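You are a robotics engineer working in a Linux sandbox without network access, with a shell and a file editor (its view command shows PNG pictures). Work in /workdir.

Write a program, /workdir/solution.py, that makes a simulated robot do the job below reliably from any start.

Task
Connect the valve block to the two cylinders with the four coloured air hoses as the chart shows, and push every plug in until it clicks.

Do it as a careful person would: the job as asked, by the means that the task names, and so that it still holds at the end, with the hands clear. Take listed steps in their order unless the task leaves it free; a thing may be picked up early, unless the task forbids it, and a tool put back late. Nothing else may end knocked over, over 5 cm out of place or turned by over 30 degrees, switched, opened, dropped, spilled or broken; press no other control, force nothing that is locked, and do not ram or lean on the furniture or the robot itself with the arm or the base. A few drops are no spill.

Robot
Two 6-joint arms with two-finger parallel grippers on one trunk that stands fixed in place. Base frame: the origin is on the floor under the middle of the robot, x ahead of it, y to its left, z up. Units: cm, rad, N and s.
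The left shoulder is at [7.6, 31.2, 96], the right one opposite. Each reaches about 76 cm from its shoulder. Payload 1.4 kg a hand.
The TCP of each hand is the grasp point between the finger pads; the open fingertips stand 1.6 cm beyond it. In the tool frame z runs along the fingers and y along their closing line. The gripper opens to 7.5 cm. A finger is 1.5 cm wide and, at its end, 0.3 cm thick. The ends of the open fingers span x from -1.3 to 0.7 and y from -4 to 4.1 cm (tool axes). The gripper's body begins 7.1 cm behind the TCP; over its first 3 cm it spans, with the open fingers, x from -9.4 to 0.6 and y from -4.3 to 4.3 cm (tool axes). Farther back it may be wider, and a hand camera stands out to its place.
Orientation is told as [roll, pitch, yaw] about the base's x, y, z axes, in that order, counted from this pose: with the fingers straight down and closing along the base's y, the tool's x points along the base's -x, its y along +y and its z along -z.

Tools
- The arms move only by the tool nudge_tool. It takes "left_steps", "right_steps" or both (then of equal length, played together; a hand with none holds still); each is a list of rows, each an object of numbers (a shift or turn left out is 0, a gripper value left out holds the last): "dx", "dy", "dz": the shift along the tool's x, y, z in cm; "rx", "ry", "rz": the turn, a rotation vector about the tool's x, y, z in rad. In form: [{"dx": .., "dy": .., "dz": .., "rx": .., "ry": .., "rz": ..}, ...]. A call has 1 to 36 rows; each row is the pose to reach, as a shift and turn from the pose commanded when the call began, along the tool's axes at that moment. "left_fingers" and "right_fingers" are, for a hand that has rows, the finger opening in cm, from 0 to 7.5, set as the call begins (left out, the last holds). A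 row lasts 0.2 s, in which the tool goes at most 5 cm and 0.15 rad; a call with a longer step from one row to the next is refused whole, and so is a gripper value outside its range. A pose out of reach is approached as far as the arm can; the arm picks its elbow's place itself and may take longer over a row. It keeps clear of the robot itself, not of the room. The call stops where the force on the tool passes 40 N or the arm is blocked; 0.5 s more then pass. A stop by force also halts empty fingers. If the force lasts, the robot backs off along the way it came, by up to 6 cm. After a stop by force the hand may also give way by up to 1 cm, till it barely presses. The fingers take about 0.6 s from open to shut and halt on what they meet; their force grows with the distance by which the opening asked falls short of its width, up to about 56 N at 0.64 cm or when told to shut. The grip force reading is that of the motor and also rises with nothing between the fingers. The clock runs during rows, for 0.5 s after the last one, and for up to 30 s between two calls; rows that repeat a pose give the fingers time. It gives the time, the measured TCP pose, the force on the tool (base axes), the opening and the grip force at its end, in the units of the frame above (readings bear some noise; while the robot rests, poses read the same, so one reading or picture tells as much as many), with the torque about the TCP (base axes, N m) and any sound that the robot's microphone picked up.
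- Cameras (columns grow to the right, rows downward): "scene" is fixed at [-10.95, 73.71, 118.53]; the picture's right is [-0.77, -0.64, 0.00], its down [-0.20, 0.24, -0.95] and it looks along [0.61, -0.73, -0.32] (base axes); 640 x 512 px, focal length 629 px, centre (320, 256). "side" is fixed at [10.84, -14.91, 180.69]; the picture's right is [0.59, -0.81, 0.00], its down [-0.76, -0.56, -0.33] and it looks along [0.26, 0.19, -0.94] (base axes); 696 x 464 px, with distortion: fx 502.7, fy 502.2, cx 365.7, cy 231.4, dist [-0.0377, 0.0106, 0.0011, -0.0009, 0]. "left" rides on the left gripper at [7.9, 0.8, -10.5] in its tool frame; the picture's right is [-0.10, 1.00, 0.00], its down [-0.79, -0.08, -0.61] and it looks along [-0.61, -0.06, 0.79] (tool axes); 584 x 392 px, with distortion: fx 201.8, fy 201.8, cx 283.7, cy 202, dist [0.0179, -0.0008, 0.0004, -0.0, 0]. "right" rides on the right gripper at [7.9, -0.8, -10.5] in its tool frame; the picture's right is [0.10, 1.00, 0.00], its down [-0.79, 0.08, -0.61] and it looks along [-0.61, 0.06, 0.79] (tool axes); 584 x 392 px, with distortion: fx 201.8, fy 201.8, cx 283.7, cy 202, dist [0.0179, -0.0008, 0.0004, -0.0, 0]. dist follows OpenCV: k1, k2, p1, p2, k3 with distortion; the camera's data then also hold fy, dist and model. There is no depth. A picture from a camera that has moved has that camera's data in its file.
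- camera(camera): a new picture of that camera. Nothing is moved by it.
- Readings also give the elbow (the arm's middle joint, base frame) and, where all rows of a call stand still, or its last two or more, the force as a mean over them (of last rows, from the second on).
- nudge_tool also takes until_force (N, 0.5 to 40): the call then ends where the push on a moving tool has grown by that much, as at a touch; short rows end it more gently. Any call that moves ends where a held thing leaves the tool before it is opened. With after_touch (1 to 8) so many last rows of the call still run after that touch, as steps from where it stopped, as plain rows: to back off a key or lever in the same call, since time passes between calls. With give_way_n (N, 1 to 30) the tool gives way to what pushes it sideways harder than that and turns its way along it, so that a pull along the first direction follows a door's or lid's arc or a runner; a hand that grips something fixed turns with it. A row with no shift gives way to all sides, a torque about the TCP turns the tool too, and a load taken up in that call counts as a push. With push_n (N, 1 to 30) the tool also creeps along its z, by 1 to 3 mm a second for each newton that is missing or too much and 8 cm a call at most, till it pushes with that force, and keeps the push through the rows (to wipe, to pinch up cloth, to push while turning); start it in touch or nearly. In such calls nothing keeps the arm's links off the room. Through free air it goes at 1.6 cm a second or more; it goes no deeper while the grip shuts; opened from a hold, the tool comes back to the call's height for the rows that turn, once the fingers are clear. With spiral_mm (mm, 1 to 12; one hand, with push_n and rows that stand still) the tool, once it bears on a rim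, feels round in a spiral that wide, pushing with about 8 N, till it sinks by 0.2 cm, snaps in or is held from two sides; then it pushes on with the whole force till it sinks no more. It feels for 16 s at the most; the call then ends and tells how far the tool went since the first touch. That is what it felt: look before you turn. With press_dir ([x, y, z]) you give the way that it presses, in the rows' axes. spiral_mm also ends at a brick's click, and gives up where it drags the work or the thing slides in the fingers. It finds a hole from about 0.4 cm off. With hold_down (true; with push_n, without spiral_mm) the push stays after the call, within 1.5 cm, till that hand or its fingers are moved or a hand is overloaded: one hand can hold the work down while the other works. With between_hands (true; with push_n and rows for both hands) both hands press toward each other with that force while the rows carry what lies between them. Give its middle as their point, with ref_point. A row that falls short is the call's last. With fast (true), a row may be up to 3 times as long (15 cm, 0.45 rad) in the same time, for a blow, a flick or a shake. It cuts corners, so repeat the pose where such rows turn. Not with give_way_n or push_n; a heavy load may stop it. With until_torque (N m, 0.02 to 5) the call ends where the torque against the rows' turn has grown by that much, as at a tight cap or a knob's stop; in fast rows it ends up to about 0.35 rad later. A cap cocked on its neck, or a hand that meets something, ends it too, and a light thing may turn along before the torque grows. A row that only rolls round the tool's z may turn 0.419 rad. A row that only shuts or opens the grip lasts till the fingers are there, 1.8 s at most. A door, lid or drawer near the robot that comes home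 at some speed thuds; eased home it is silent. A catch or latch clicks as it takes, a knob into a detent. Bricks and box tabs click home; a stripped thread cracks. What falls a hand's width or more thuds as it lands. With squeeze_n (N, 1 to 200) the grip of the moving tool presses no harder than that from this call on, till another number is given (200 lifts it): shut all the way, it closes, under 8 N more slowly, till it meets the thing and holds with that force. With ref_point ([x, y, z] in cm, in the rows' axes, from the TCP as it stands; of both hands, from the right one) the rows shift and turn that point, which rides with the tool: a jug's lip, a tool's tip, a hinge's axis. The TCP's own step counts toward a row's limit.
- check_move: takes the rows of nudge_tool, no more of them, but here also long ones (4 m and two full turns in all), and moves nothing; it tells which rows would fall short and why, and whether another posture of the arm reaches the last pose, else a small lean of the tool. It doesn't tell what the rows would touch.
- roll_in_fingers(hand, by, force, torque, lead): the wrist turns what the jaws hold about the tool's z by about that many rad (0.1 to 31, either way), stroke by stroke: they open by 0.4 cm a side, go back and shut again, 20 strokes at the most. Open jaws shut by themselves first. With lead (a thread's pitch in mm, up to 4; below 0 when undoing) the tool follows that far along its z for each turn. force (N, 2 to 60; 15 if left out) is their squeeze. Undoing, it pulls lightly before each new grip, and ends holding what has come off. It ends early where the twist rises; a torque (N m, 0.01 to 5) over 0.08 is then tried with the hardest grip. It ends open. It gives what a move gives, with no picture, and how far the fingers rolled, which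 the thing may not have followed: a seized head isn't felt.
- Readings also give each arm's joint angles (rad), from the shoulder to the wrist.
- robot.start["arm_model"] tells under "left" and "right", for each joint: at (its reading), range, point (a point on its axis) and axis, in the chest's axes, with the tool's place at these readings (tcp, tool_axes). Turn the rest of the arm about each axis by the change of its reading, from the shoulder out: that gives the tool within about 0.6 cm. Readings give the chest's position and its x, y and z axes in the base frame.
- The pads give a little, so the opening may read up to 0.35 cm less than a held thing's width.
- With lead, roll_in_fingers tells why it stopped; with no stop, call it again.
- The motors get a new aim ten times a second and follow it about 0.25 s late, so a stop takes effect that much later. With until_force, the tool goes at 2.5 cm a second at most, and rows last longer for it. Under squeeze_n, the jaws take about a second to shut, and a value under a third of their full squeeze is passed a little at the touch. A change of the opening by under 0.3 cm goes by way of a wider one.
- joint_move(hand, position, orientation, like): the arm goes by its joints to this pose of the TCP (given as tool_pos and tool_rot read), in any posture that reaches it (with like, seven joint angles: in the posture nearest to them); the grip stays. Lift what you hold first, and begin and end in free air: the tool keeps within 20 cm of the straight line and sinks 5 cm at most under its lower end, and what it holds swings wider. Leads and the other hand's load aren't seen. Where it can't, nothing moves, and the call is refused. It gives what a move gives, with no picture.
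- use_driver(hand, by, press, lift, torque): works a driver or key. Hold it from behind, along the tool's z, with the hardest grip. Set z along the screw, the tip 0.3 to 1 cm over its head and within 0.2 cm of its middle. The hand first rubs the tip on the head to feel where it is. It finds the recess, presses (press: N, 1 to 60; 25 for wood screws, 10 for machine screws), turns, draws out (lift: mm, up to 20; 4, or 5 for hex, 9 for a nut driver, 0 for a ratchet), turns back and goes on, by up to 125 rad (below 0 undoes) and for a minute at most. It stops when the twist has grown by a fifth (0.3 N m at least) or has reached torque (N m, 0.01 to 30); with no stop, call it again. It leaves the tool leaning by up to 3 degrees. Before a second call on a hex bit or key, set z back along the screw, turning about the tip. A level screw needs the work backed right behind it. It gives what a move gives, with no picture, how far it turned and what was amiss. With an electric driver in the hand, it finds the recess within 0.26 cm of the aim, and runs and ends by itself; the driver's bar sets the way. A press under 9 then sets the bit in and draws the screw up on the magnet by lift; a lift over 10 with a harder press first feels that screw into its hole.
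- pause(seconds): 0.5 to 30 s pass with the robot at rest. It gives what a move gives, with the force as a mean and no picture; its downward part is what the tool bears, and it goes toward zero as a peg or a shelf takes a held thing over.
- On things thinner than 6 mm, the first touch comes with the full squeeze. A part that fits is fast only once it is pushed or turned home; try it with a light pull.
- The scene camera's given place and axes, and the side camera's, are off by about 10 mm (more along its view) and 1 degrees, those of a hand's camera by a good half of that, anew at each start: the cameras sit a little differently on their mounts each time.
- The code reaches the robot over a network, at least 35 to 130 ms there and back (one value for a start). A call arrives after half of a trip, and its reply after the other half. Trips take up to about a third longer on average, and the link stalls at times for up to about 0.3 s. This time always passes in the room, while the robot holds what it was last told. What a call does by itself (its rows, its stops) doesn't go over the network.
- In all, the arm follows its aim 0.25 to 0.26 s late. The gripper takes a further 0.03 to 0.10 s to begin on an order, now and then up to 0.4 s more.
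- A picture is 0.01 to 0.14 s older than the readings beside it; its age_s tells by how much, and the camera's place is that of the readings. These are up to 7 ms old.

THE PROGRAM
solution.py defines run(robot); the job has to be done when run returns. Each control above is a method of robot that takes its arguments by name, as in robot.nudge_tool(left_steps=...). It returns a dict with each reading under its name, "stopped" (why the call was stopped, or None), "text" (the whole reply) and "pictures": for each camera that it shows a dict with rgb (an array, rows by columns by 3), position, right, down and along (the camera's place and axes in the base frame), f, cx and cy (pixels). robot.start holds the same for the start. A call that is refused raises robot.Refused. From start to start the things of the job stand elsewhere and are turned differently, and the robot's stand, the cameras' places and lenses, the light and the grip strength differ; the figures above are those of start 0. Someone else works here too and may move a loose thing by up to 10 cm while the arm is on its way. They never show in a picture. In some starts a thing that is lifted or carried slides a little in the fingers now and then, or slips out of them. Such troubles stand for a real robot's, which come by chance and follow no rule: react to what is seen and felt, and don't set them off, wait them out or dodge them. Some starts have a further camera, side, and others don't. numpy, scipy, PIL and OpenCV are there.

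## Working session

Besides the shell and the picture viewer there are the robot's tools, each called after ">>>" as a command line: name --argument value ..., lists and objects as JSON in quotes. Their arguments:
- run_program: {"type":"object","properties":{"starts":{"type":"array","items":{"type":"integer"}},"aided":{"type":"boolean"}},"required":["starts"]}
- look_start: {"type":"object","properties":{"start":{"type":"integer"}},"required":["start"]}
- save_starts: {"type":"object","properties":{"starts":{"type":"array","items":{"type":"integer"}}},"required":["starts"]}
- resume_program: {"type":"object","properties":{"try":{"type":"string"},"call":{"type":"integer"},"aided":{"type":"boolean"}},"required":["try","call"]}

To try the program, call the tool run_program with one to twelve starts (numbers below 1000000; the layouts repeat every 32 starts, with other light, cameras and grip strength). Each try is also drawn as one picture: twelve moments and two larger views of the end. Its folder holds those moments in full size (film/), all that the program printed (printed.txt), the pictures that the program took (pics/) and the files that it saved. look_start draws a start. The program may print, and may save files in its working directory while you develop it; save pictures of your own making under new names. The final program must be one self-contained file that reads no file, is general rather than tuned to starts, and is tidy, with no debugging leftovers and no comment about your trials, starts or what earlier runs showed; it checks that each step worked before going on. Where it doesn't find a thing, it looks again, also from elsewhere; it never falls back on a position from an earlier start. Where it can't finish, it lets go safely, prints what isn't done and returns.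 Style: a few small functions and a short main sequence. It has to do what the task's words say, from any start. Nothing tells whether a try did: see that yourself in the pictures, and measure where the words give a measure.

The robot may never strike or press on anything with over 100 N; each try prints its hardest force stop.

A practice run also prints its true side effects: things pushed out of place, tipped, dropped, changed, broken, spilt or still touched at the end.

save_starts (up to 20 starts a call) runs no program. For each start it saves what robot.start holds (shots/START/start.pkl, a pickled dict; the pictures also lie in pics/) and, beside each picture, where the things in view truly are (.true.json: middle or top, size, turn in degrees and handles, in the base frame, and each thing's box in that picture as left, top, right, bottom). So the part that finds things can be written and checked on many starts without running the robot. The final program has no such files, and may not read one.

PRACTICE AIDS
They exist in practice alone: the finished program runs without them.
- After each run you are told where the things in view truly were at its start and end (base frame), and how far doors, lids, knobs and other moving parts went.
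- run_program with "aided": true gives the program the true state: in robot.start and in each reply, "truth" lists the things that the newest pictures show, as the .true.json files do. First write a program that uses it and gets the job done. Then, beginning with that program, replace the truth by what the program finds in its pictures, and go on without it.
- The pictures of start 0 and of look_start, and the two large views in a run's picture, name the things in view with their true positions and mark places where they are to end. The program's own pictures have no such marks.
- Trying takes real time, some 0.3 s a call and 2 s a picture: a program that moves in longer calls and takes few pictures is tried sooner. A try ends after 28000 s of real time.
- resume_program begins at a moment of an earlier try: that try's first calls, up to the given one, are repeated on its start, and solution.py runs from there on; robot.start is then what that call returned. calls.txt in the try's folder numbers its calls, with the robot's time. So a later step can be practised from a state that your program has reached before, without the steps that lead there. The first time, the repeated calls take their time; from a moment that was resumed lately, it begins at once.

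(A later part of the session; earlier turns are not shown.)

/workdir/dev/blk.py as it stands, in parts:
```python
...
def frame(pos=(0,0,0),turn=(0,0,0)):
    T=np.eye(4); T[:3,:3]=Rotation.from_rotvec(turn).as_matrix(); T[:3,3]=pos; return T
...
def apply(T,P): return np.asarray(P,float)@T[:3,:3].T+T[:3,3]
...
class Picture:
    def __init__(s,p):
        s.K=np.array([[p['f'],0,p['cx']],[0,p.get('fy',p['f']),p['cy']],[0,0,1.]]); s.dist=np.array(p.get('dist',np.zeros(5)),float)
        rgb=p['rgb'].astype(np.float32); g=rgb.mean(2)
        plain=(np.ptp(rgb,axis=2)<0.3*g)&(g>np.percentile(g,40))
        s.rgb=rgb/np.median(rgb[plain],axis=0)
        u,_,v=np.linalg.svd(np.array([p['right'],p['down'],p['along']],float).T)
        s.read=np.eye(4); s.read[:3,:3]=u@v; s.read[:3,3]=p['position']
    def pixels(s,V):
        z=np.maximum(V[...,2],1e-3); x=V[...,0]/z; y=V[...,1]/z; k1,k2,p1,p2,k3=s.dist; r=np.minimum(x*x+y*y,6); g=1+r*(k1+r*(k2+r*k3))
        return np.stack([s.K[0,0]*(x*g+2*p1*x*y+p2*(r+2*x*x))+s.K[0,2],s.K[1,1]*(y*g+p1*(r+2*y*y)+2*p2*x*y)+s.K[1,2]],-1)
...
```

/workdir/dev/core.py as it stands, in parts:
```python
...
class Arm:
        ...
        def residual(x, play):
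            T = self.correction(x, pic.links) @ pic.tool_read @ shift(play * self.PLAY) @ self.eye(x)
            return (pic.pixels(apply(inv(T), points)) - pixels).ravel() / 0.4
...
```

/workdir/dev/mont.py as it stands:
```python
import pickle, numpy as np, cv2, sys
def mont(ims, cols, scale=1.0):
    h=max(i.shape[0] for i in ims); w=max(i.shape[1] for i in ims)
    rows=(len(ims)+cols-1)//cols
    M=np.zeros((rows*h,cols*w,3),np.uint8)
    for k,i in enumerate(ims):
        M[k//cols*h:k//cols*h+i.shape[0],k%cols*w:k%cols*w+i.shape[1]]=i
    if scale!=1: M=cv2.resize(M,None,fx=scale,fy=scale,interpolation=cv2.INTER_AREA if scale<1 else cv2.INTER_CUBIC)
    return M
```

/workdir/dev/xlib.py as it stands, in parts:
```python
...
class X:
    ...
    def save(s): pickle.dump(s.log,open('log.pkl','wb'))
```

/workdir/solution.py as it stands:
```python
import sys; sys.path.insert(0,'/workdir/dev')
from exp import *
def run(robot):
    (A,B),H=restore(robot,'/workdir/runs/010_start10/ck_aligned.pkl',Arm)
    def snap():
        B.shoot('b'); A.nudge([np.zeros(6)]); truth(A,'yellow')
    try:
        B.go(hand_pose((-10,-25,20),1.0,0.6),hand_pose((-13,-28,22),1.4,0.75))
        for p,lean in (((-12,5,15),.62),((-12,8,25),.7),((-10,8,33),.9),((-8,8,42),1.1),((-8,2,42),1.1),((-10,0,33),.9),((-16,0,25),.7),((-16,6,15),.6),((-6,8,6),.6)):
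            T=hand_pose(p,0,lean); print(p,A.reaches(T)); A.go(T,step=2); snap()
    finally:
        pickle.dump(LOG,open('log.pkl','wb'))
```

View /workdir/dev/out/a.png

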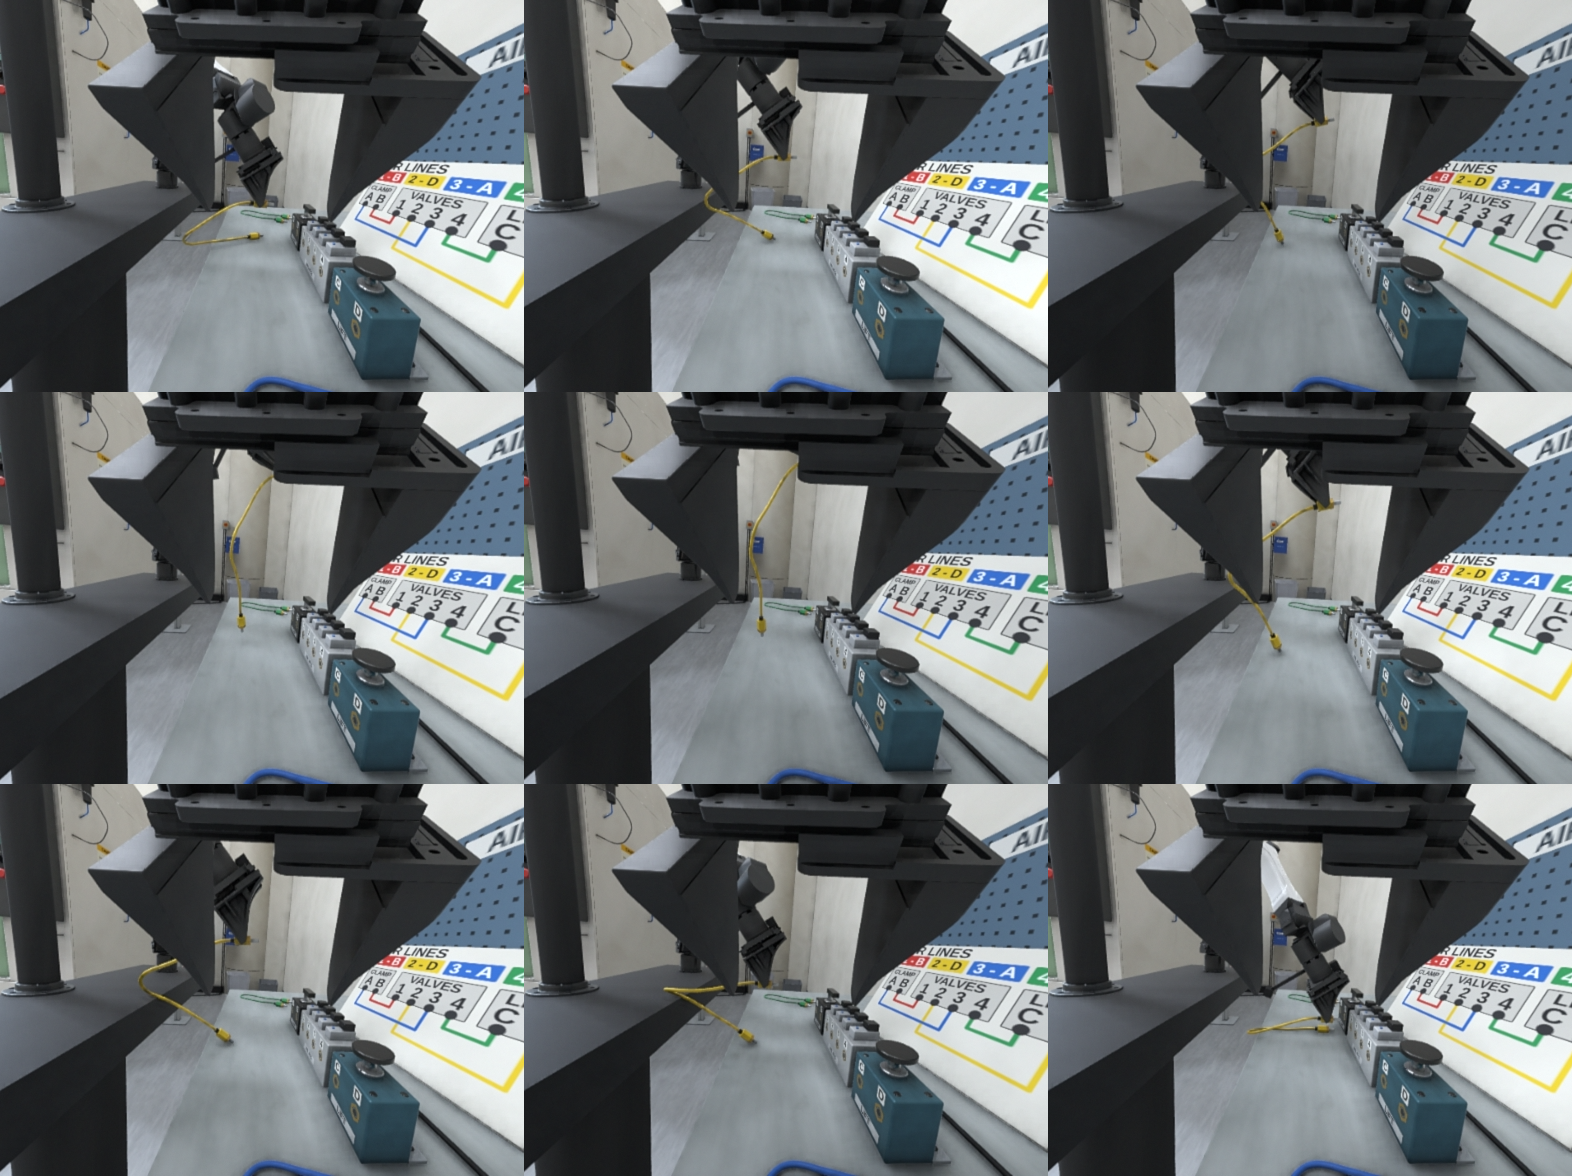

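```bash
cd /workdir
cat > dev/t13.py <<'E'
import sys; sys.path.insert(0,'/workdir/dev')
from exp import *
from mont import *
from PIL import Image
import itertools
def boxes(im,pic,to,B,col,k):
    for lo,hi in B:
        C=np.array(list(itertools.product(*zip(lo,hi))))
        for a,b in itertools.combinations(C,2):
            if (a!=b).sum()==1:
                uv=(pic.pixels(apply(to,np.linspace(a,b,8)))+.5)*k; cv2.polylines(im,[uv.astype(np.int32)],False,col,1)
L=pickle.load(open('runs/010_start10/log.pkl','rb'))
es=[e for e in L if e[0]=='cam' and e[4] in('sideview',)][:1]+[e for e in L if e[0]=='cam' and e[4]=='cal' and e[1]=='left'][4:5]
left=[e for e in L if e[0]=='cam' and e[4]=='held'][-1]
ims=[];k=2.6
for e in es:
    pic=Picture(e[2]['pictures'][e[1]]); im=cv2.resize(e[2]['pictures'][e[1]]['rgb'],None,fx=k,fy=k,interpolation=cv2.INTER_CUBIC); im=np.ascontiguousarray((255*(im/255)**0.6).astype(np.uint8))
    to=inv(e[5])@frame((0,0,-0.2))
    boxes(im,pic,to,[((0,11,0),(5,21,8)),((0,-21,0),(5,-11,8)),((0,-8.9,0),(5,8.9,8)),((0,-21,8),(5,21,11))],(255,0,0),k)
    if e[4]=='sideview':
        w=0.95
        boxes(im,pic,inv(e[5])@left[6],[((-.5,-w-.3,1.3),(.7,w+.3,1.3)),((-3.6,-w-1.6,-2),(.8,w+1.6,-2)),((-7,-w-3,-5.4),(.8,w+3,-5.4)),((-9.4,-4.3,-10.1),(.6,4.3,-7.1)),((6,-1.5,-13.5),(10.5,3,-9))],(0,255,0),k)
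    ims.append(im[::-1,::-1][100:800])
Image.fromarray(mont(ims,1)).save('dev/out/a.png')
E
python3 dev/t13.py
```

```text
(no output)
```

View /workdir/dev/out/a.png

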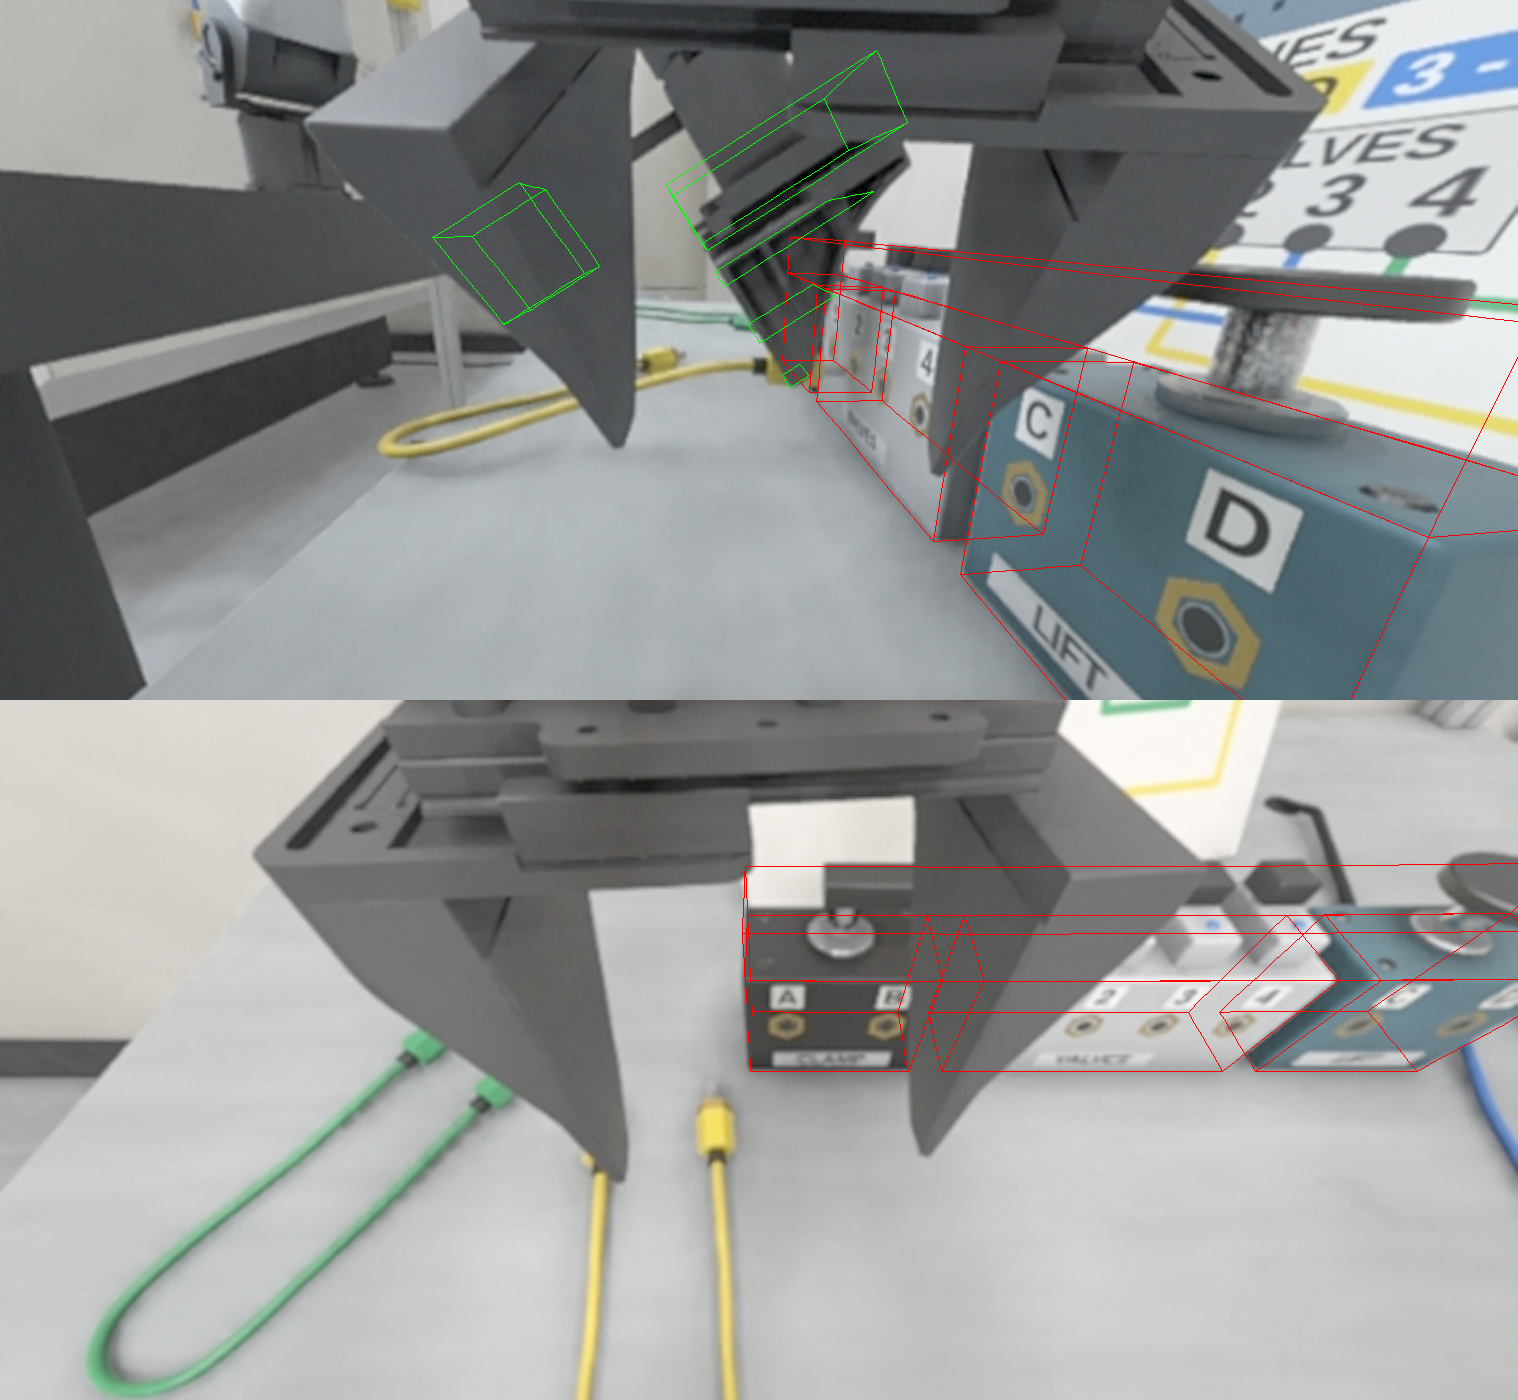

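```bash
mkdir -p /workdir/dev/src; cd /workdir/dev/src; cat > 1_base.py <<'E'
"""Plugs the four air hoses into the valve block and the two cylinders as the chart shows.

Places are in the block's frame, in cm: the origin lies on the table under the middle of the valve
block's face, x points into that face and y to the left. A plug's frame lies in the middle of its
hexagonal body, with x towards its tip.
"""
from collections import namedtuple
from functools import cached_property

import cv2
import numpy as np
from scipy.spatial.transform import Rotation

TABLE = 74.0
PORT_Z = 4.5
PORTS = {'A': 18.8, 'B': 13.2, '1': 6.3, '2': 2.1, '3': -2.1, '4': -6.3, 'C': -13.2, 'D': -18.8}
HUES = {'red': (1, 14), 'yellow': (49, 9), 'green': (140, 25), 'blue': (221, 13), 'brass': (38, 14)}
PLUG_Z, PLUG_TIP = 0.9, 3.4
DOWN = np.diag([-1.0, 1.0, -1.0])


# ---------------------------------------------------------------- geometry

def spin(turn):
    return cv2.Rodrigues(np.asarray(turn, float))[0]


def frame(pos=(0, 0, 0), turn=(0, 0, 0)):
    T = np.eye(4)
    T[:3, :3], T[:3, 3] = spin(turn), pos
    return T


def inv(T):
    back = np.eye(4)
    back[:3, :3], back[:3, 3] = T[:3, :3].T, -T[:3, 3] @ T[:3, :3]
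    return back


def apply(T, points):
    return np.asarray(points, float) @ T[:3, :3].T + T[:3, 3]


def shift(x):
    return frame(x[:3], x[3:6])


def gap(A, B):
    """The shift and turn from pose A to pose B, in A's axes."""
    D = inv(A) @ B
    return np.r_[D[:3, 3], Rotation.from_matrix(D[:3, :3]).as_rotvec()]


def hinge(point, turn):
    T = frame(turn=turn)
    T[:3, 3] = point - T[:3, :3] @ point
    return T


def heading(T):
    return np.arctan2(T[1, 0], T[0, 0])


def distance(A, B):
    return np.linalg.norm(A[:3, 3] - B[:3, 3])


def posed(pos, yaw, pitch=0.0):
    return frame(pos, (0, 0, yaw)) @ frame(turn=(0, -pitch, 0))


def hand_pose(pos, yaw, lean):
    """The fingers point down, leaning by `lean` towards the direction `yaw`."""
    T = posed(pos, yaw, lean)
    T[:3, :3] = T[:3, :3] @ DOWN
    return T


def unit(v):
    return v / (np.linalg.norm(v, axis=-1, keepdims=True) + 1e-9)


def solve(residual, n, steps=6, eps=1e-3):
    """Least squares over n unknowns that are scaled to a prior of mean 0 and spread 1."""
    z = np.zeros(n)
    for _ in range(steps):
        r = residual(z)
        J = np.array([(residual(z + d) - r) / eps for d in np.eye(n) * eps]).T
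        information = J.T @ J + np.eye(n)
        step = np.linalg.solve(information, J.T @ r + z)
        z = z - step
        if abs(step).max() < 0.01:
            break
    return z, information


def soften(errors):
    """Takes the weight off the rows of errors that are much longer than 1."""
    return (unit(errors) * np.sqrt(np.log1p((errors ** 2).sum(1, keepdims=True)))).ravel()


# ---------------------------------------------------------------- pictures

class Picture:
    """A white-balanced picture with its lens; `pose` is the camera's place in the block's frame."""

    def __init__(self, raw):
        self.K = np.array([[raw['f'], 0, raw['cx']], [0, raw.get('fy', raw['f']), raw['cy']], [0, 0, 1.0]])
        self.dist = np.array(raw.get('dist', np.zeros(5)), float)
        rgb = raw['rgb'].astype(np.float32)
        grey = rgb.mean(2)
        self.rgb = rgb / np.median(rgb[(np.ptp(rgb, axis=2) < 0.3 * grey) & (grey > np.percentile(grey, 40))], axis=0)
        u, _, v = np.linalg.svd(np.array([raw['right'], raw['down'], raw['along']], float).T)
        self.read = frame(raw['position'])
        self.read[:3, :3] = u @ v
        self.pose = self.tool = None

    def pixels(self, points):
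        """Projects points given in the camera's frame."""
        x, y = np.moveaxis(points[..., :2] / np.maximum(points[..., 2:], 1e-3), -1, 0)
        k1, k2, p1, p2, k3 = self.dist
        r = np.minimum(x * x + y * y, 6)
        g = 1 + r * (k1 + r * (k2 + r * k3))
        flat = np.stack([x * g + 2 * p1 * x * y + p2 * (r + 2 * x * x), y * g + p1 * (r + 2 * y * y) + 2 * p2 * x * y], -1)
        return flat * self.K.diagonal()[:2] + self.K[:2, 2]

    def on_plane(self, pixels, z):
        """Where the pixels' rays meet the level plane at height z, and at which depth."""
        rays = cv2.undistortPoints(np.array(pixels, float).reshape(-1, 1, 2), self.K, self.dist)[:, 0]
        rays = np.c_[rays, np.ones(len(rays))] @ self.pose[:3, :3].T
        depth = (z - self.pose[2, 3]) / np.minimum(rays[:, 2], -1e-3)
        return self.pose[:3, 3] + rays * depth[:, None], depth

    def sample(self, points, image=None):
        """The picture's values at a two-dimensional array of points given in the camera's frame."""
        return pick_up(self.rgb if image is None else image, self.pixels(points))

    @cached_property
    def maps(self):
        """For each hose colour, brass and black: its share in each pixel."""
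        rgb = cv2.GaussianBlur(self.rgb, (0, 0), 0.5)
        top, chroma = rgb.max(2), np.ptp(rgb, axis=2)
        hue = cv2.cvtColor(rgb, cv2.COLOR_RGB2HSV)[..., 0]
        vivid = np.clip((chroma / (top + 0.08) - 0.3) / 0.1, 0, 1)
        maps = {'black': np.clip((0.5 - top) / 0.15, 0, 1) * np.clip((0.2 - chroma) / 0.08, 0, 1)}
        for name, (middle, width) in HUES.items():
            like = np.clip((width - abs((hue - middle + 180) % 360 - 180)) / 4 + 0.5, 0, 1)
            peak = cv2.dilate(like * vivid * chroma, np.ones((5, 5), np.uint8))
            maps[name] = like * np.clip(2 * chroma / np.maximum(peak, 0.1) - 0.5, 0, 1) * np.clip(peak / 0.1 - 0.5, 0, 1)
        return maps


def pick_up(image, pixels, how=cv2.INTER_LINEAR):
    return cv2.remap(image, pixels.astype(np.float32), None, how)


# ---------------------------------------------------------------- the block's face

BODIES = (('CLAMP', 16, 5.0, 4.2, (0.27, 0.27, 0.27)), ('VALVES', 0, 8.9, 4.5, (1.0, 1.0, 1.0)), ('LIFT', -16, 5.0, 2.5, (0.33, 0.58, 0.64)))
MARKS = ([(y, PORT_Z, 1.2, 1.2) for y in PORTS.values()] + [(y, PORT_Z + 2.3, 1.1, 1.1) for y in PORTS.values()]
         + [(body[1] + d, PORT_Z - 3.2, 1.3, 0.9) for body in BODIES for d in (-2.8, 0, 2.8)])


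def draw_face(scale, n=40):
    """The front of the valve block and the cylinders, at `scale` pixels a cm."""
    image = np.full((round(9.5 * n), 44 * n, 3), 0.85, np.float32)

    def at(y, z):
        return int(round((22 - y) * n - 0.5)), int(round((8.5 - z) * n - 0.5))

    def plate(y, z, w, h, colour):
        cv2.rectangle(image, at(y + w / 2, z + h / 2), at(y - w / 2, z - h / 2), colour, -1)

    def write(text, y, z, w, h):
        ink = cv2.putText(np.zeros((120, 100 * len(text)), np.uint8), text, (10, 100), cv2.FONT_HERSHEY_SIMPLEX, 3, 255, 12)
        a, b, c, d = cv2.boundingRect(ink)
        ink = cv2.resize(ink[b:b + d, a:a + c], (round(w * n), round(h * n)), interpolation=cv2.INTER_AREA)
        u, v = at(y + w / 2, z + h / 2)
        image[v:v + ink.shape[0], u:u + ink.shape[1]] *= 1 - 0.8 * ink[..., None] / 255

    for name, y, half, width, colour in BODIES:
        plate(y, 4, 2 * half, 8, colour)
        plate(y, PORT_Z - 3.15, 7, 1.35, (1.25,) * 3)
        write(name, y, PORT_Z - 3.15, width, 0.85)
    for name, y in PORTS.items():
        plate(y, PORT_Z + 2.3, 1.7, 1.7, (1.3,) * 3)
        write(name, y, PORT_Z + 2.3, 0.75 if name.isdigit() else 1.0, 1.1)
        ring = [at(y + 1.1 * np.sin(a), PORT_Z + 1.1 * np.cos(a)) for a in np.arange(6) * np.pi / 3]
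        cv2.fillPoly(image, [np.array(ring)], (1.0, 0.78, 0.36))
        cv2.circle(image, at(y, PORT_Z), round(0.6 * n), (1.0 if name.isdigit() else 0.6,) * 3, -1)
        cv2.circle(image, at(y, PORT_Z), round(0.42 * n), (0.22,) * 3, -1)
    return cv2.resize(image, (44 * scale, round(9.5 * scale)), interpolation=cv2.INTER_AREA)


FACE = cv2.GaussianBlur(draw_face(10), (0, 0), 0.8)


def face_grid(scale, margin_y, margin_z):
    y = 22 + margin_y - (np.arange(round((44 + 2 * margin_y) * scale)) + 0.5) / scale
    z = 8.5 + margin_z - (np.arange(round((9.5 + 2 * margin_z) * scale)) + 0.5) / scale
    Y, Z = np.meshgrid(y, z)
    return np.stack([0 * Y, Y, Z], -1)


def search_face(pic):
    """The block's rough pose in the camera's frame, from a search over the table."""
    face, grid, blurred = cv2.GaussianBlur(draw_face(2), (0, 0), 0.5), face_grid(2, 20, 12), cv2.GaussianBlur(pic.rgb, (0, 0), 1.3)
    found = []
    for x in np.arange(41, 66, 1.5):
        for yaw in np.radians(np.arange(-20, 21, 5)):
            for roll in np.radians(np.arange(-6, 7, 3)):
                T = inv(pic.read) @ frame((x, 0, TABLE), (roll, 0, yaw))
                _, score, _, (u, v) = cv2.minMaxLoc(cv2.matchTemplate(pic.sample(apply(T, grid), blurred), face, cv2.TM_CCOEFF_NORMED))
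                found.append((score, T @ frame((0, 20 - u / 2, 12 - v / 2))))
    return max(found, key=lambda f: f[0])[1]


def summit(a, b, c):
    return 0.5 * (a - c) / (a - 2 * b + c - 1e-9)


def match_marks(pic, T, reach):
    """The ports, labels and plates that show within `reach` of where T puts them, and their pixels."""
    n = round(10 * reach)
    flat = pic.sample(apply(T, face_grid(10, n / 10, n / 10)))
    marks, seen = [], []
    for y, z, w, h in MARKS:
        a, b, c, d = (round(10 * v) for v in (22 - y - w, 22 - y + w, 8.5 - z - h, 8.5 - z + h))
        scores = cv2.matchTemplate(flat[c:d + 2 * n, a:b + 2 * n], FACE[c:d, a:b], cv2.TM_CCOEFF_NORMED)
        _, score, _, (u, v) = cv2.minMaxLoc(scores)
        if score > 0.6 and 0 < u < 2 * n and 0 < v < 2 * n:
            marks.append((0, y, z))
            seen.append((0, y - (u + summit(*scores[v, u - 1:u + 2]) - n) / 10, z - (v + summit(*scores[v - 1:v + 2, u]) - n) / 10))
    return np.reshape(marks, (-1, 3)), pic.pixels(apply(T, np.reshape(seen, (-1, 3))))


def track_face(pic, guess, spread, reaches):
    """The marks of the face that agree on one camera pose near the guess, and their pixels."""
    T, spread = guess, np.repeat(spread, 3)
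    for reach in reaches:
        marks, pixels = match_marks(pic, T, reach)
        if len(marks) < 4:
            return marks, pixels
        z, _ = solve(lambda z: 1.5 * soften((pic.pixels(apply(shift(z * spread) @ guess, marks)) - pixels) / (0.4 + reach / 2)), 6, 15)
        T = shift(z * spread) @ guess
    good = np.linalg.norm(pic.pixels(apply(T, marks)) - pixels, axis=1) < 1.3
    return marks[good], pixels[good]


E
cat > 2_plug.py <<'E'
# ---------------------------------------------------------------- plugs in pictures

def ring(x, radius, sides):
    a = np.arange(sides) * 2 * np.pi / sides
    return np.c_[np.full(sides, x), radius * np.cos(a), radius * np.sin(a)]


PARTS = [np.r_[ring(back, radius, sides), ring(front, radius, sides)]
         for back, front, radius, sides in ((1.2, 1.8, 0.92, 6), (-1.2, 1.2, 1.02, 6), (-2.0, -1.2, 0.47, 10), (-3.2, -2.0, 0.3, 8))]


def cover(corners, pixels):
    hull = corners[cv2.convexHull(corners.astype(np.float32), returnPoints=False)[:, 0]]
    normals = unit((np.roll(hull, -1, axis=0) - hull)[:, ::-1] * [1, -1])
    return np.clip(0.5 - (normals @ pixels.T - (normals * hull).sum(1)[:, None]).max(0) / 2, 0, 1)


def render(pic, T, pixels):
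    """The shares of nut, body, boot and hose in each pixel, for a plug at T in the camera's frame."""
    shares = np.array([cover(pic.pixels(apply(T, part)), pixels) for part in PARTS])
    free = np.ones(len(pixels))
    for k in (3, 2, 1, 0) if T[:3, 0] @ T[:3, 3] > 0 else (0, 1, 2, 3):
        shares[k] = np.minimum(shares[k], free)
        free -= shares[k]
    return shares


def window(pic, T, reach=2.7):
    middle, radius = pic.pixels(T[:3, 3]), min(90, reach * pic.K[0, 0] * np.linalg.norm(T[:3, 3]) / T[2, 3] ** 2)
    v, u = np.indices(pic.rgb.shape[:2])
    near = np.hypot(u - middle[0], v - middle[1]) < radius
    return np.c_[u[near], v[near]]


def misfit(pic, colour, T, pixels):
    nut, body, boot, hose = render(pic, T, pixels)
    own, brass, black = (pic.maps[name][pixels[:, 1], pixels[:, 0]] for name in (colour, 'brass', 'black'))
    if colour == 'yellow':
        return np.r_[nut + body + hose - np.maximum(own, brass), 0.7 * boot * (1 - black), 0.3 * nut * np.clip(own - brass + 0.5, 0, 1)]
    return np.r_[body + hose - own, 0.7 * boot * (1 - black), 0.7 * (nut - brass)]


def fit_outline(pic, colour, T, spread):
    """Moves a plug, given in the camera's frame, onto its colours: the share left unexplained, and its pose."""
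    pixels = window(pic, T)
    T = T @ shift(solve(lambda z: misfit(pic, colour, T @ shift(z * spread), pixels), 6, 10, 1e-2)[0] * spread)
    return (misfit(pic, colour, T, pixels) ** 2).sum() / max(render(pic, T, pixels)[:2].sum(), 1), T


def inside_plug(points):
    x, y, z = np.moveaxis(points, -1, 0)
    across = np.where(x > -1.2, np.maximum(abs(z), 0.866 * abs(y) + 0.5 * abs(z)), np.hypot(y, z))
    return across < np.select([x > 1.8, x > 1.2, x > -1.2], [0, 0.8, 0.88], 0.46)


def plug_edges():
    """Points on the body's rear and long edges and round the boot, and the edges' directions there."""
    rear, boot = ring(-1.2, 1.022, 6), ring(-1.2, 0.465, 20)
    starts, runs = np.r_[rear, rear], np.r_[np.roll(rear, 1, axis=0) - rear, [(2.4, 0, 0)] * 6]
    points = np.concatenate([starts + t * runs for t in (0.2, 0.4, 0.6, 0.8)] + [boot])
    return points, np.concatenate([runs] * 4 + [np.cross((1, 0, 0), boot)])


def find_edges(pic, T, reach):
    """For the plug's edge points in view: the nearest edge in the picture, its normal and its weight."""
    points, runs = plug_edges()
    sight = np.array([0.05, 0.2, 0.4, 0.7, 1, 1.5, 2, 3])[:, None, None] * unit(inv(T)[:3, 3] - points)
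    seen = ~inside_plug(points + sight).any(0)
    pixels = pic.pixels(apply(T, points[seen]))
    along = unit(pic.pixels(apply(T, (points + 0.05 * runs)[seen])) - pixels)
    normals, steps = along[:, ::-1] * [1, -1], np.arange(-reach - 0.5, reach + 0.6, 0.25)
    profile = sum(pick_up(pic.rgb, (pixels + k * along)[:, None] + steps[:, None] * normals[:, None], cv2.INTER_CUBIC) for k in (-1, 0, 1)) / 3
    slope = np.linalg.norm(profile[:, 4:] - profile[:, :-4], axis=2)
    best, top = slope.argmax(1), slope.max(1)
    peak = np.clip(slope - 0.7 * top[:, None], 0, None) * (abs(np.arange(slope.shape[1]) - best[:, None]) < 5)
    offset = peak @ steps[2:-2] / (peak.sum(1) + 1e-9)
    weights = np.minimum(top / 0.15, 1) * (best > 0) * (best < slope.shape[1] - 1)
    return points[seen], pixels + offset[:, None] * normals, normals, weights


def fit_edges(pic, start, spread):
    """Moves a plug, given in the camera's frame, onto its edges: the share of them that fits, and its pose."""
    T = start
    for reach in (3, 2, 1.5, 1.5):
        points, pixels, normals, weights = find_edges(pic, T, reach)

        def errors(T):
            return ((pic.pixels(apply(T, points)) - pixels) * normals).sum(1)
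        T = start @ shift(spread * solve(lambda z: weights * soften(errors(start @ shift(z * spread))[:, None] / (0.2 * reach)), 6, 8)[0])
    return np.mean(weights * np.exp(-(errors(T) / 0.5) ** 2)), T


def thick_spots(pic, colour):
    """Places on the table where the colour is as broad as a plug, the broadest first."""
    width = cv2.distanceTransform((pic.maps[colour] > 0.5).astype(np.uint8), cv2.DIST_L2, 5)
    v, u = np.nonzero((width >= cv2.dilate(width, np.ones((5, 5)))) & (width > 2.2))
    if not len(u):
        return []
    places, depth = pic.on_plane(np.c_[u, v], PLUG_Z)
    radius, spots = width[v, u] * depth / pic.K[0, 0], []
    for k in np.argsort(-radius):
        if 0.55 < radius[k] < 2.2 and depth[k] < 55 and all(np.linalg.norm(places[k] - spot) > 1.8 for spot in spots):
            spots.append(places[k])
    return spots


def fit_spot(pic, colour, spot):
    """The plug that fits best at a spot on the table: its misfit and its pose."""
    guesses = [inv(pic.pose) @ posed(spot, yaw) for yaw in np.radians(np.arange(0, 360, 20))]
    pixels = window(pic, guesses[0])
    best = np.argmin([(misfit(pic, colour, guess, pixels) ** 2).sum() for guess in guesses])
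    fits = [fit_outline(pic, colour, guesses[k], np.array([1, 1, 0.3, 0.1, 0.05, 0.4])) for k in (best, best - 9)]
    error, T = min(fits, key=lambda fit: fit[0])
    return error, pic.pose @ T


E
cat > 3_arm.py <<'E'
# ---------------------------------------------------------------- an arm and its camera

class Arm:
    """One arm, with a running estimate of where the block is and of how its own readings err.

    The estimate holds the block's x, y, yaw, height and two tilts, five joint offsets, the sag of
    three joints, and the shift and turn of the camera on its mount.
    """
    MEAN = np.r_[47.5, 0, 0, 0, 0, 0, -0.014, 0.008, 0, 0, 0, 0.012, -0.002, 0.01, np.zeros(6)]
    SPREAD = np.r_[20, 20, 0.3, 0.4, 0.005, 0.005, 0.012, 0.012, 0.05, 0.035, 0.06, 0.004, 0.004, 0.006, 0.5, 0.5, 1.0, 0.007, 0.007, 0.007]
    PLAY = np.array([0.1, 0.1, 0.1, 0.004, 0.004, 0.004])
    STIFFNESS = np.array([8000, 8000, 8000, 1000, 1000, 1000])

    def __init__(self, robot, name, readings):
        self.robot, self.name, self.readings = robot, name, readings
        self.side = 1 if name == 'left' else -1
        model, chest = robot.start['arm_model'][name], np.array(robot.start['chest position'])
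        self.used = [j for j, axis in enumerate(model['axis']) if np.any(axis)]
        self.axes = unit(np.array(model['axis'])[self.used])
        self.points = np.array(model['point'])[self.used] + chest
        self.zero = np.array(model['at'])[self.used]
        self.limits = np.array(model['range'])[self.used]
        self.limits[2, 0] = 0.5
        self.rest = frame(chest + model['tcp'], Rotation.from_matrix(np.transpose(model['tool_axes'])).as_rotvec())
        self.mount = frame((7.92, 0.77 * self.side, -10.42))
        self.mount[:3, :3] = self.read_pose()[:3, :3].T @ Picture(robot.start['pictures'][name]).read[:3, :3]
        self.x, self.root = self.MEAN.copy(), np.diag(self.SPREAD)
        self.aim, self.other, self.parked, self.held = self.read_pose(), None, False, None

    def get(self, key):
        return np.array(self.readings[f'{self.name}_{key}'])

    def joints(self):
        return self.get('joint angles')[self.used]

    def read_pose(self):
        T = frame(self.get('tool_pos'))
        T[:3, :3] = Rotation.from_euler('xyz', self.get('tool_rot')).as_matrix() @ DOWN
        return T

    def forward(self, q):
        """The tool's pose, the joints' axes and a point on each, in the base frame."""
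        T, axes, points = np.eye(4), [], []
        for axis, point, angle in zip(self.axes, self.points, q - self.zero):
            axes.append(T[:3, :3] @ axis)
            points.append(apply(T, point))
            T = T @ hinge(point, axis * angle)
        return T @ self.rest, np.array(axes), np.array(points)

    def inverse(self, T, margin=0.0):
        """The joint angles nearest to a pose in the base frame, and whether they reach it."""
        swing = np.arctan2(*(T[:2, 3] - self.points[0, :2])[::-1]) - np.arctan2(*(self.points[3, :2] - self.points[0, :2])[::-1])
        q = np.array([self.zero[0] + self.axes[0, 2] * swing, 0.7, 1.6, 0.4, 1.57, 0])
        for _ in range(25):
            F, axes, points = self.forward(q)
            error = np.r_[T[:3, 3] - F[:3, 3], 20 * F[:3, :3] @ gap(F, T)[3:]]
            if np.linalg.norm(error) < 0.03:
                return q, True
            J = np.r_[np.cross(axes, F[:3, 3] - points).T, 20 * axes.T]
            step = np.linalg.solve(J.T @ J + np.eye(6), J.T @ error)
            q = np.clip(q + step / max(1, 2 * abs(step).max()), self.limits[:, 0] + margin, self.limits[:, 1] - margin)
        return q, False

    def correction(self, x, links):
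        """Takes a pose as the motors read it to where it truly is in the block's frame."""
        F, axes, points = links
        load = np.cross(0.6 * points[4] + 0.4 * F[:3, 3] - points, axes)[:, 2] / 30
        T = inv(frame((x[0], x[1], TABLE + x[3]), (x[4], x[5], x[2])))
        for axis, point, angle in zip(axes[1:], points[1:], x[6:11] + np.r_[x[11:14], 0, 0] * load[1:]):
            T = T @ hinge(point, axis * angle)
        return T

    def eye(self, x=None):
        return self.mount @ shift((self.x if x is None else x)[14:])

    def pose(self):
        return self.correction(self.x, self.forward(self.joints())) @ self.read_pose()

    def to_read(self, T):
        """The pose that the motors must read for the tool to be at T."""
        q = self.joints()
        for _ in range(2):
            q, _ = self.inverse(inv(self.correction(self.x, self.forward(q))) @ T)
        return inv(self.correction(self.x, self.forward(q))) @ T

    def reaches(self, T):
        return self.inverse(self.to_read(T), 0.12)[1]

    def bearing(self, place):
        """The direction in which the shoulder sees a place."""
        return np.arctan2(*(np.add(place[:2], self.x[:2]) - self.points[0, :2])[::-1]) - self.x[2]

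    def follow(self, path, fingers=None, **options):
        """Sends the commanded pose through poses in the base frame, one row each."""
        if fingers is not None:
            options[self.name + '_fingers'] = float(fingers)
        for k in range(0, len(path), 36):
            rows = [dict(zip(('dx', 'dy', 'dz', 'rx', 'ry', 'rz'), gap(self.aim, T).tolist())) for T in path[k:k + 36]]
            reply = self.robot.nudge_tool(**{self.name + '_steps': rows}, **options)
            self.readings.update(reply)
            self.aim = self.read_pose() if reply['stopped'] else path[k:k + 36][-1]
            if reply['stopped']:
                break
        return reply

    def go_read(self, *goals, step=3.5, **options):
        """Moves in straight lines through free air; tells whether nothing stopped the arm."""
        self.aim, self.parked = self.read_pose(), False
        path = [self.aim]
        for goal in goals:
            legs = [goal]
            if np.linalg.norm(gap(path[-1], goal)[3:]) > 1.5:
                legs.insert(0, self.forward((self.inverse(path[-1])[0] + self.inverse(goal)[0]) / 2)[0])
                legs[0][:3, 3] = (path[-1][:3, 3] + goal[:3, 3]) / 2
            for leg in legs:
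                last, d = path[-1], gap(path[-1], leg)
                n = int(np.ceil(max(np.linalg.norm(d[:3]) / step, np.linalg.norm(d[3:]) / min(0.13, 0.05 * step), 0.5)))
                path += [last @ shift(d * k / n) for k in range(1, n + 1)]
        stopped = self.follow(path[1:], **options)['stopped']
        self.aim = self.read_pose()
        return not stopped

    def go(self, *goals, **options):
        return self.go_read(*map(self.to_read, goals), **options)

    def travel(self, goal, **options):
        """Moves to a pose by a way that passes over the block and the hoses."""
        self.other.park()
        return self.go(above(self.pose()), above(goal), goal, **options)

    def park(self):
        if not self.parked:
            self.go_read(above(self.read_pose(), TABLE + 17), hand_pose((32, 34 * self.side, 98), 0, 0.2), hand_pose((28, 46 * self.side, 99), 0, 0))
            self.parked = True

    def grip(self, opening):
        self.follow([self.aim] * 3, fingers=opening)
        return float(self.get('grip_width'))

    def strained(self, read, force):
        """The pose to command so that the soft joints stay at `read` and the held plug pushes with `force`."""
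        q, _ = self.inverse(read)
        F, axes, points = self.forward(q)
        tip = F @ self.held @ frame((PLUG_TIP, 0, 0))
        torque = np.cross(axes, tip[:3, 3] - points) @ (tip[:3, :3] @ force)
        return read @ inv(F) @ self.forward(q + torque / self.STIFFNESS)[0]

    def learn(self, residual, extra=0):
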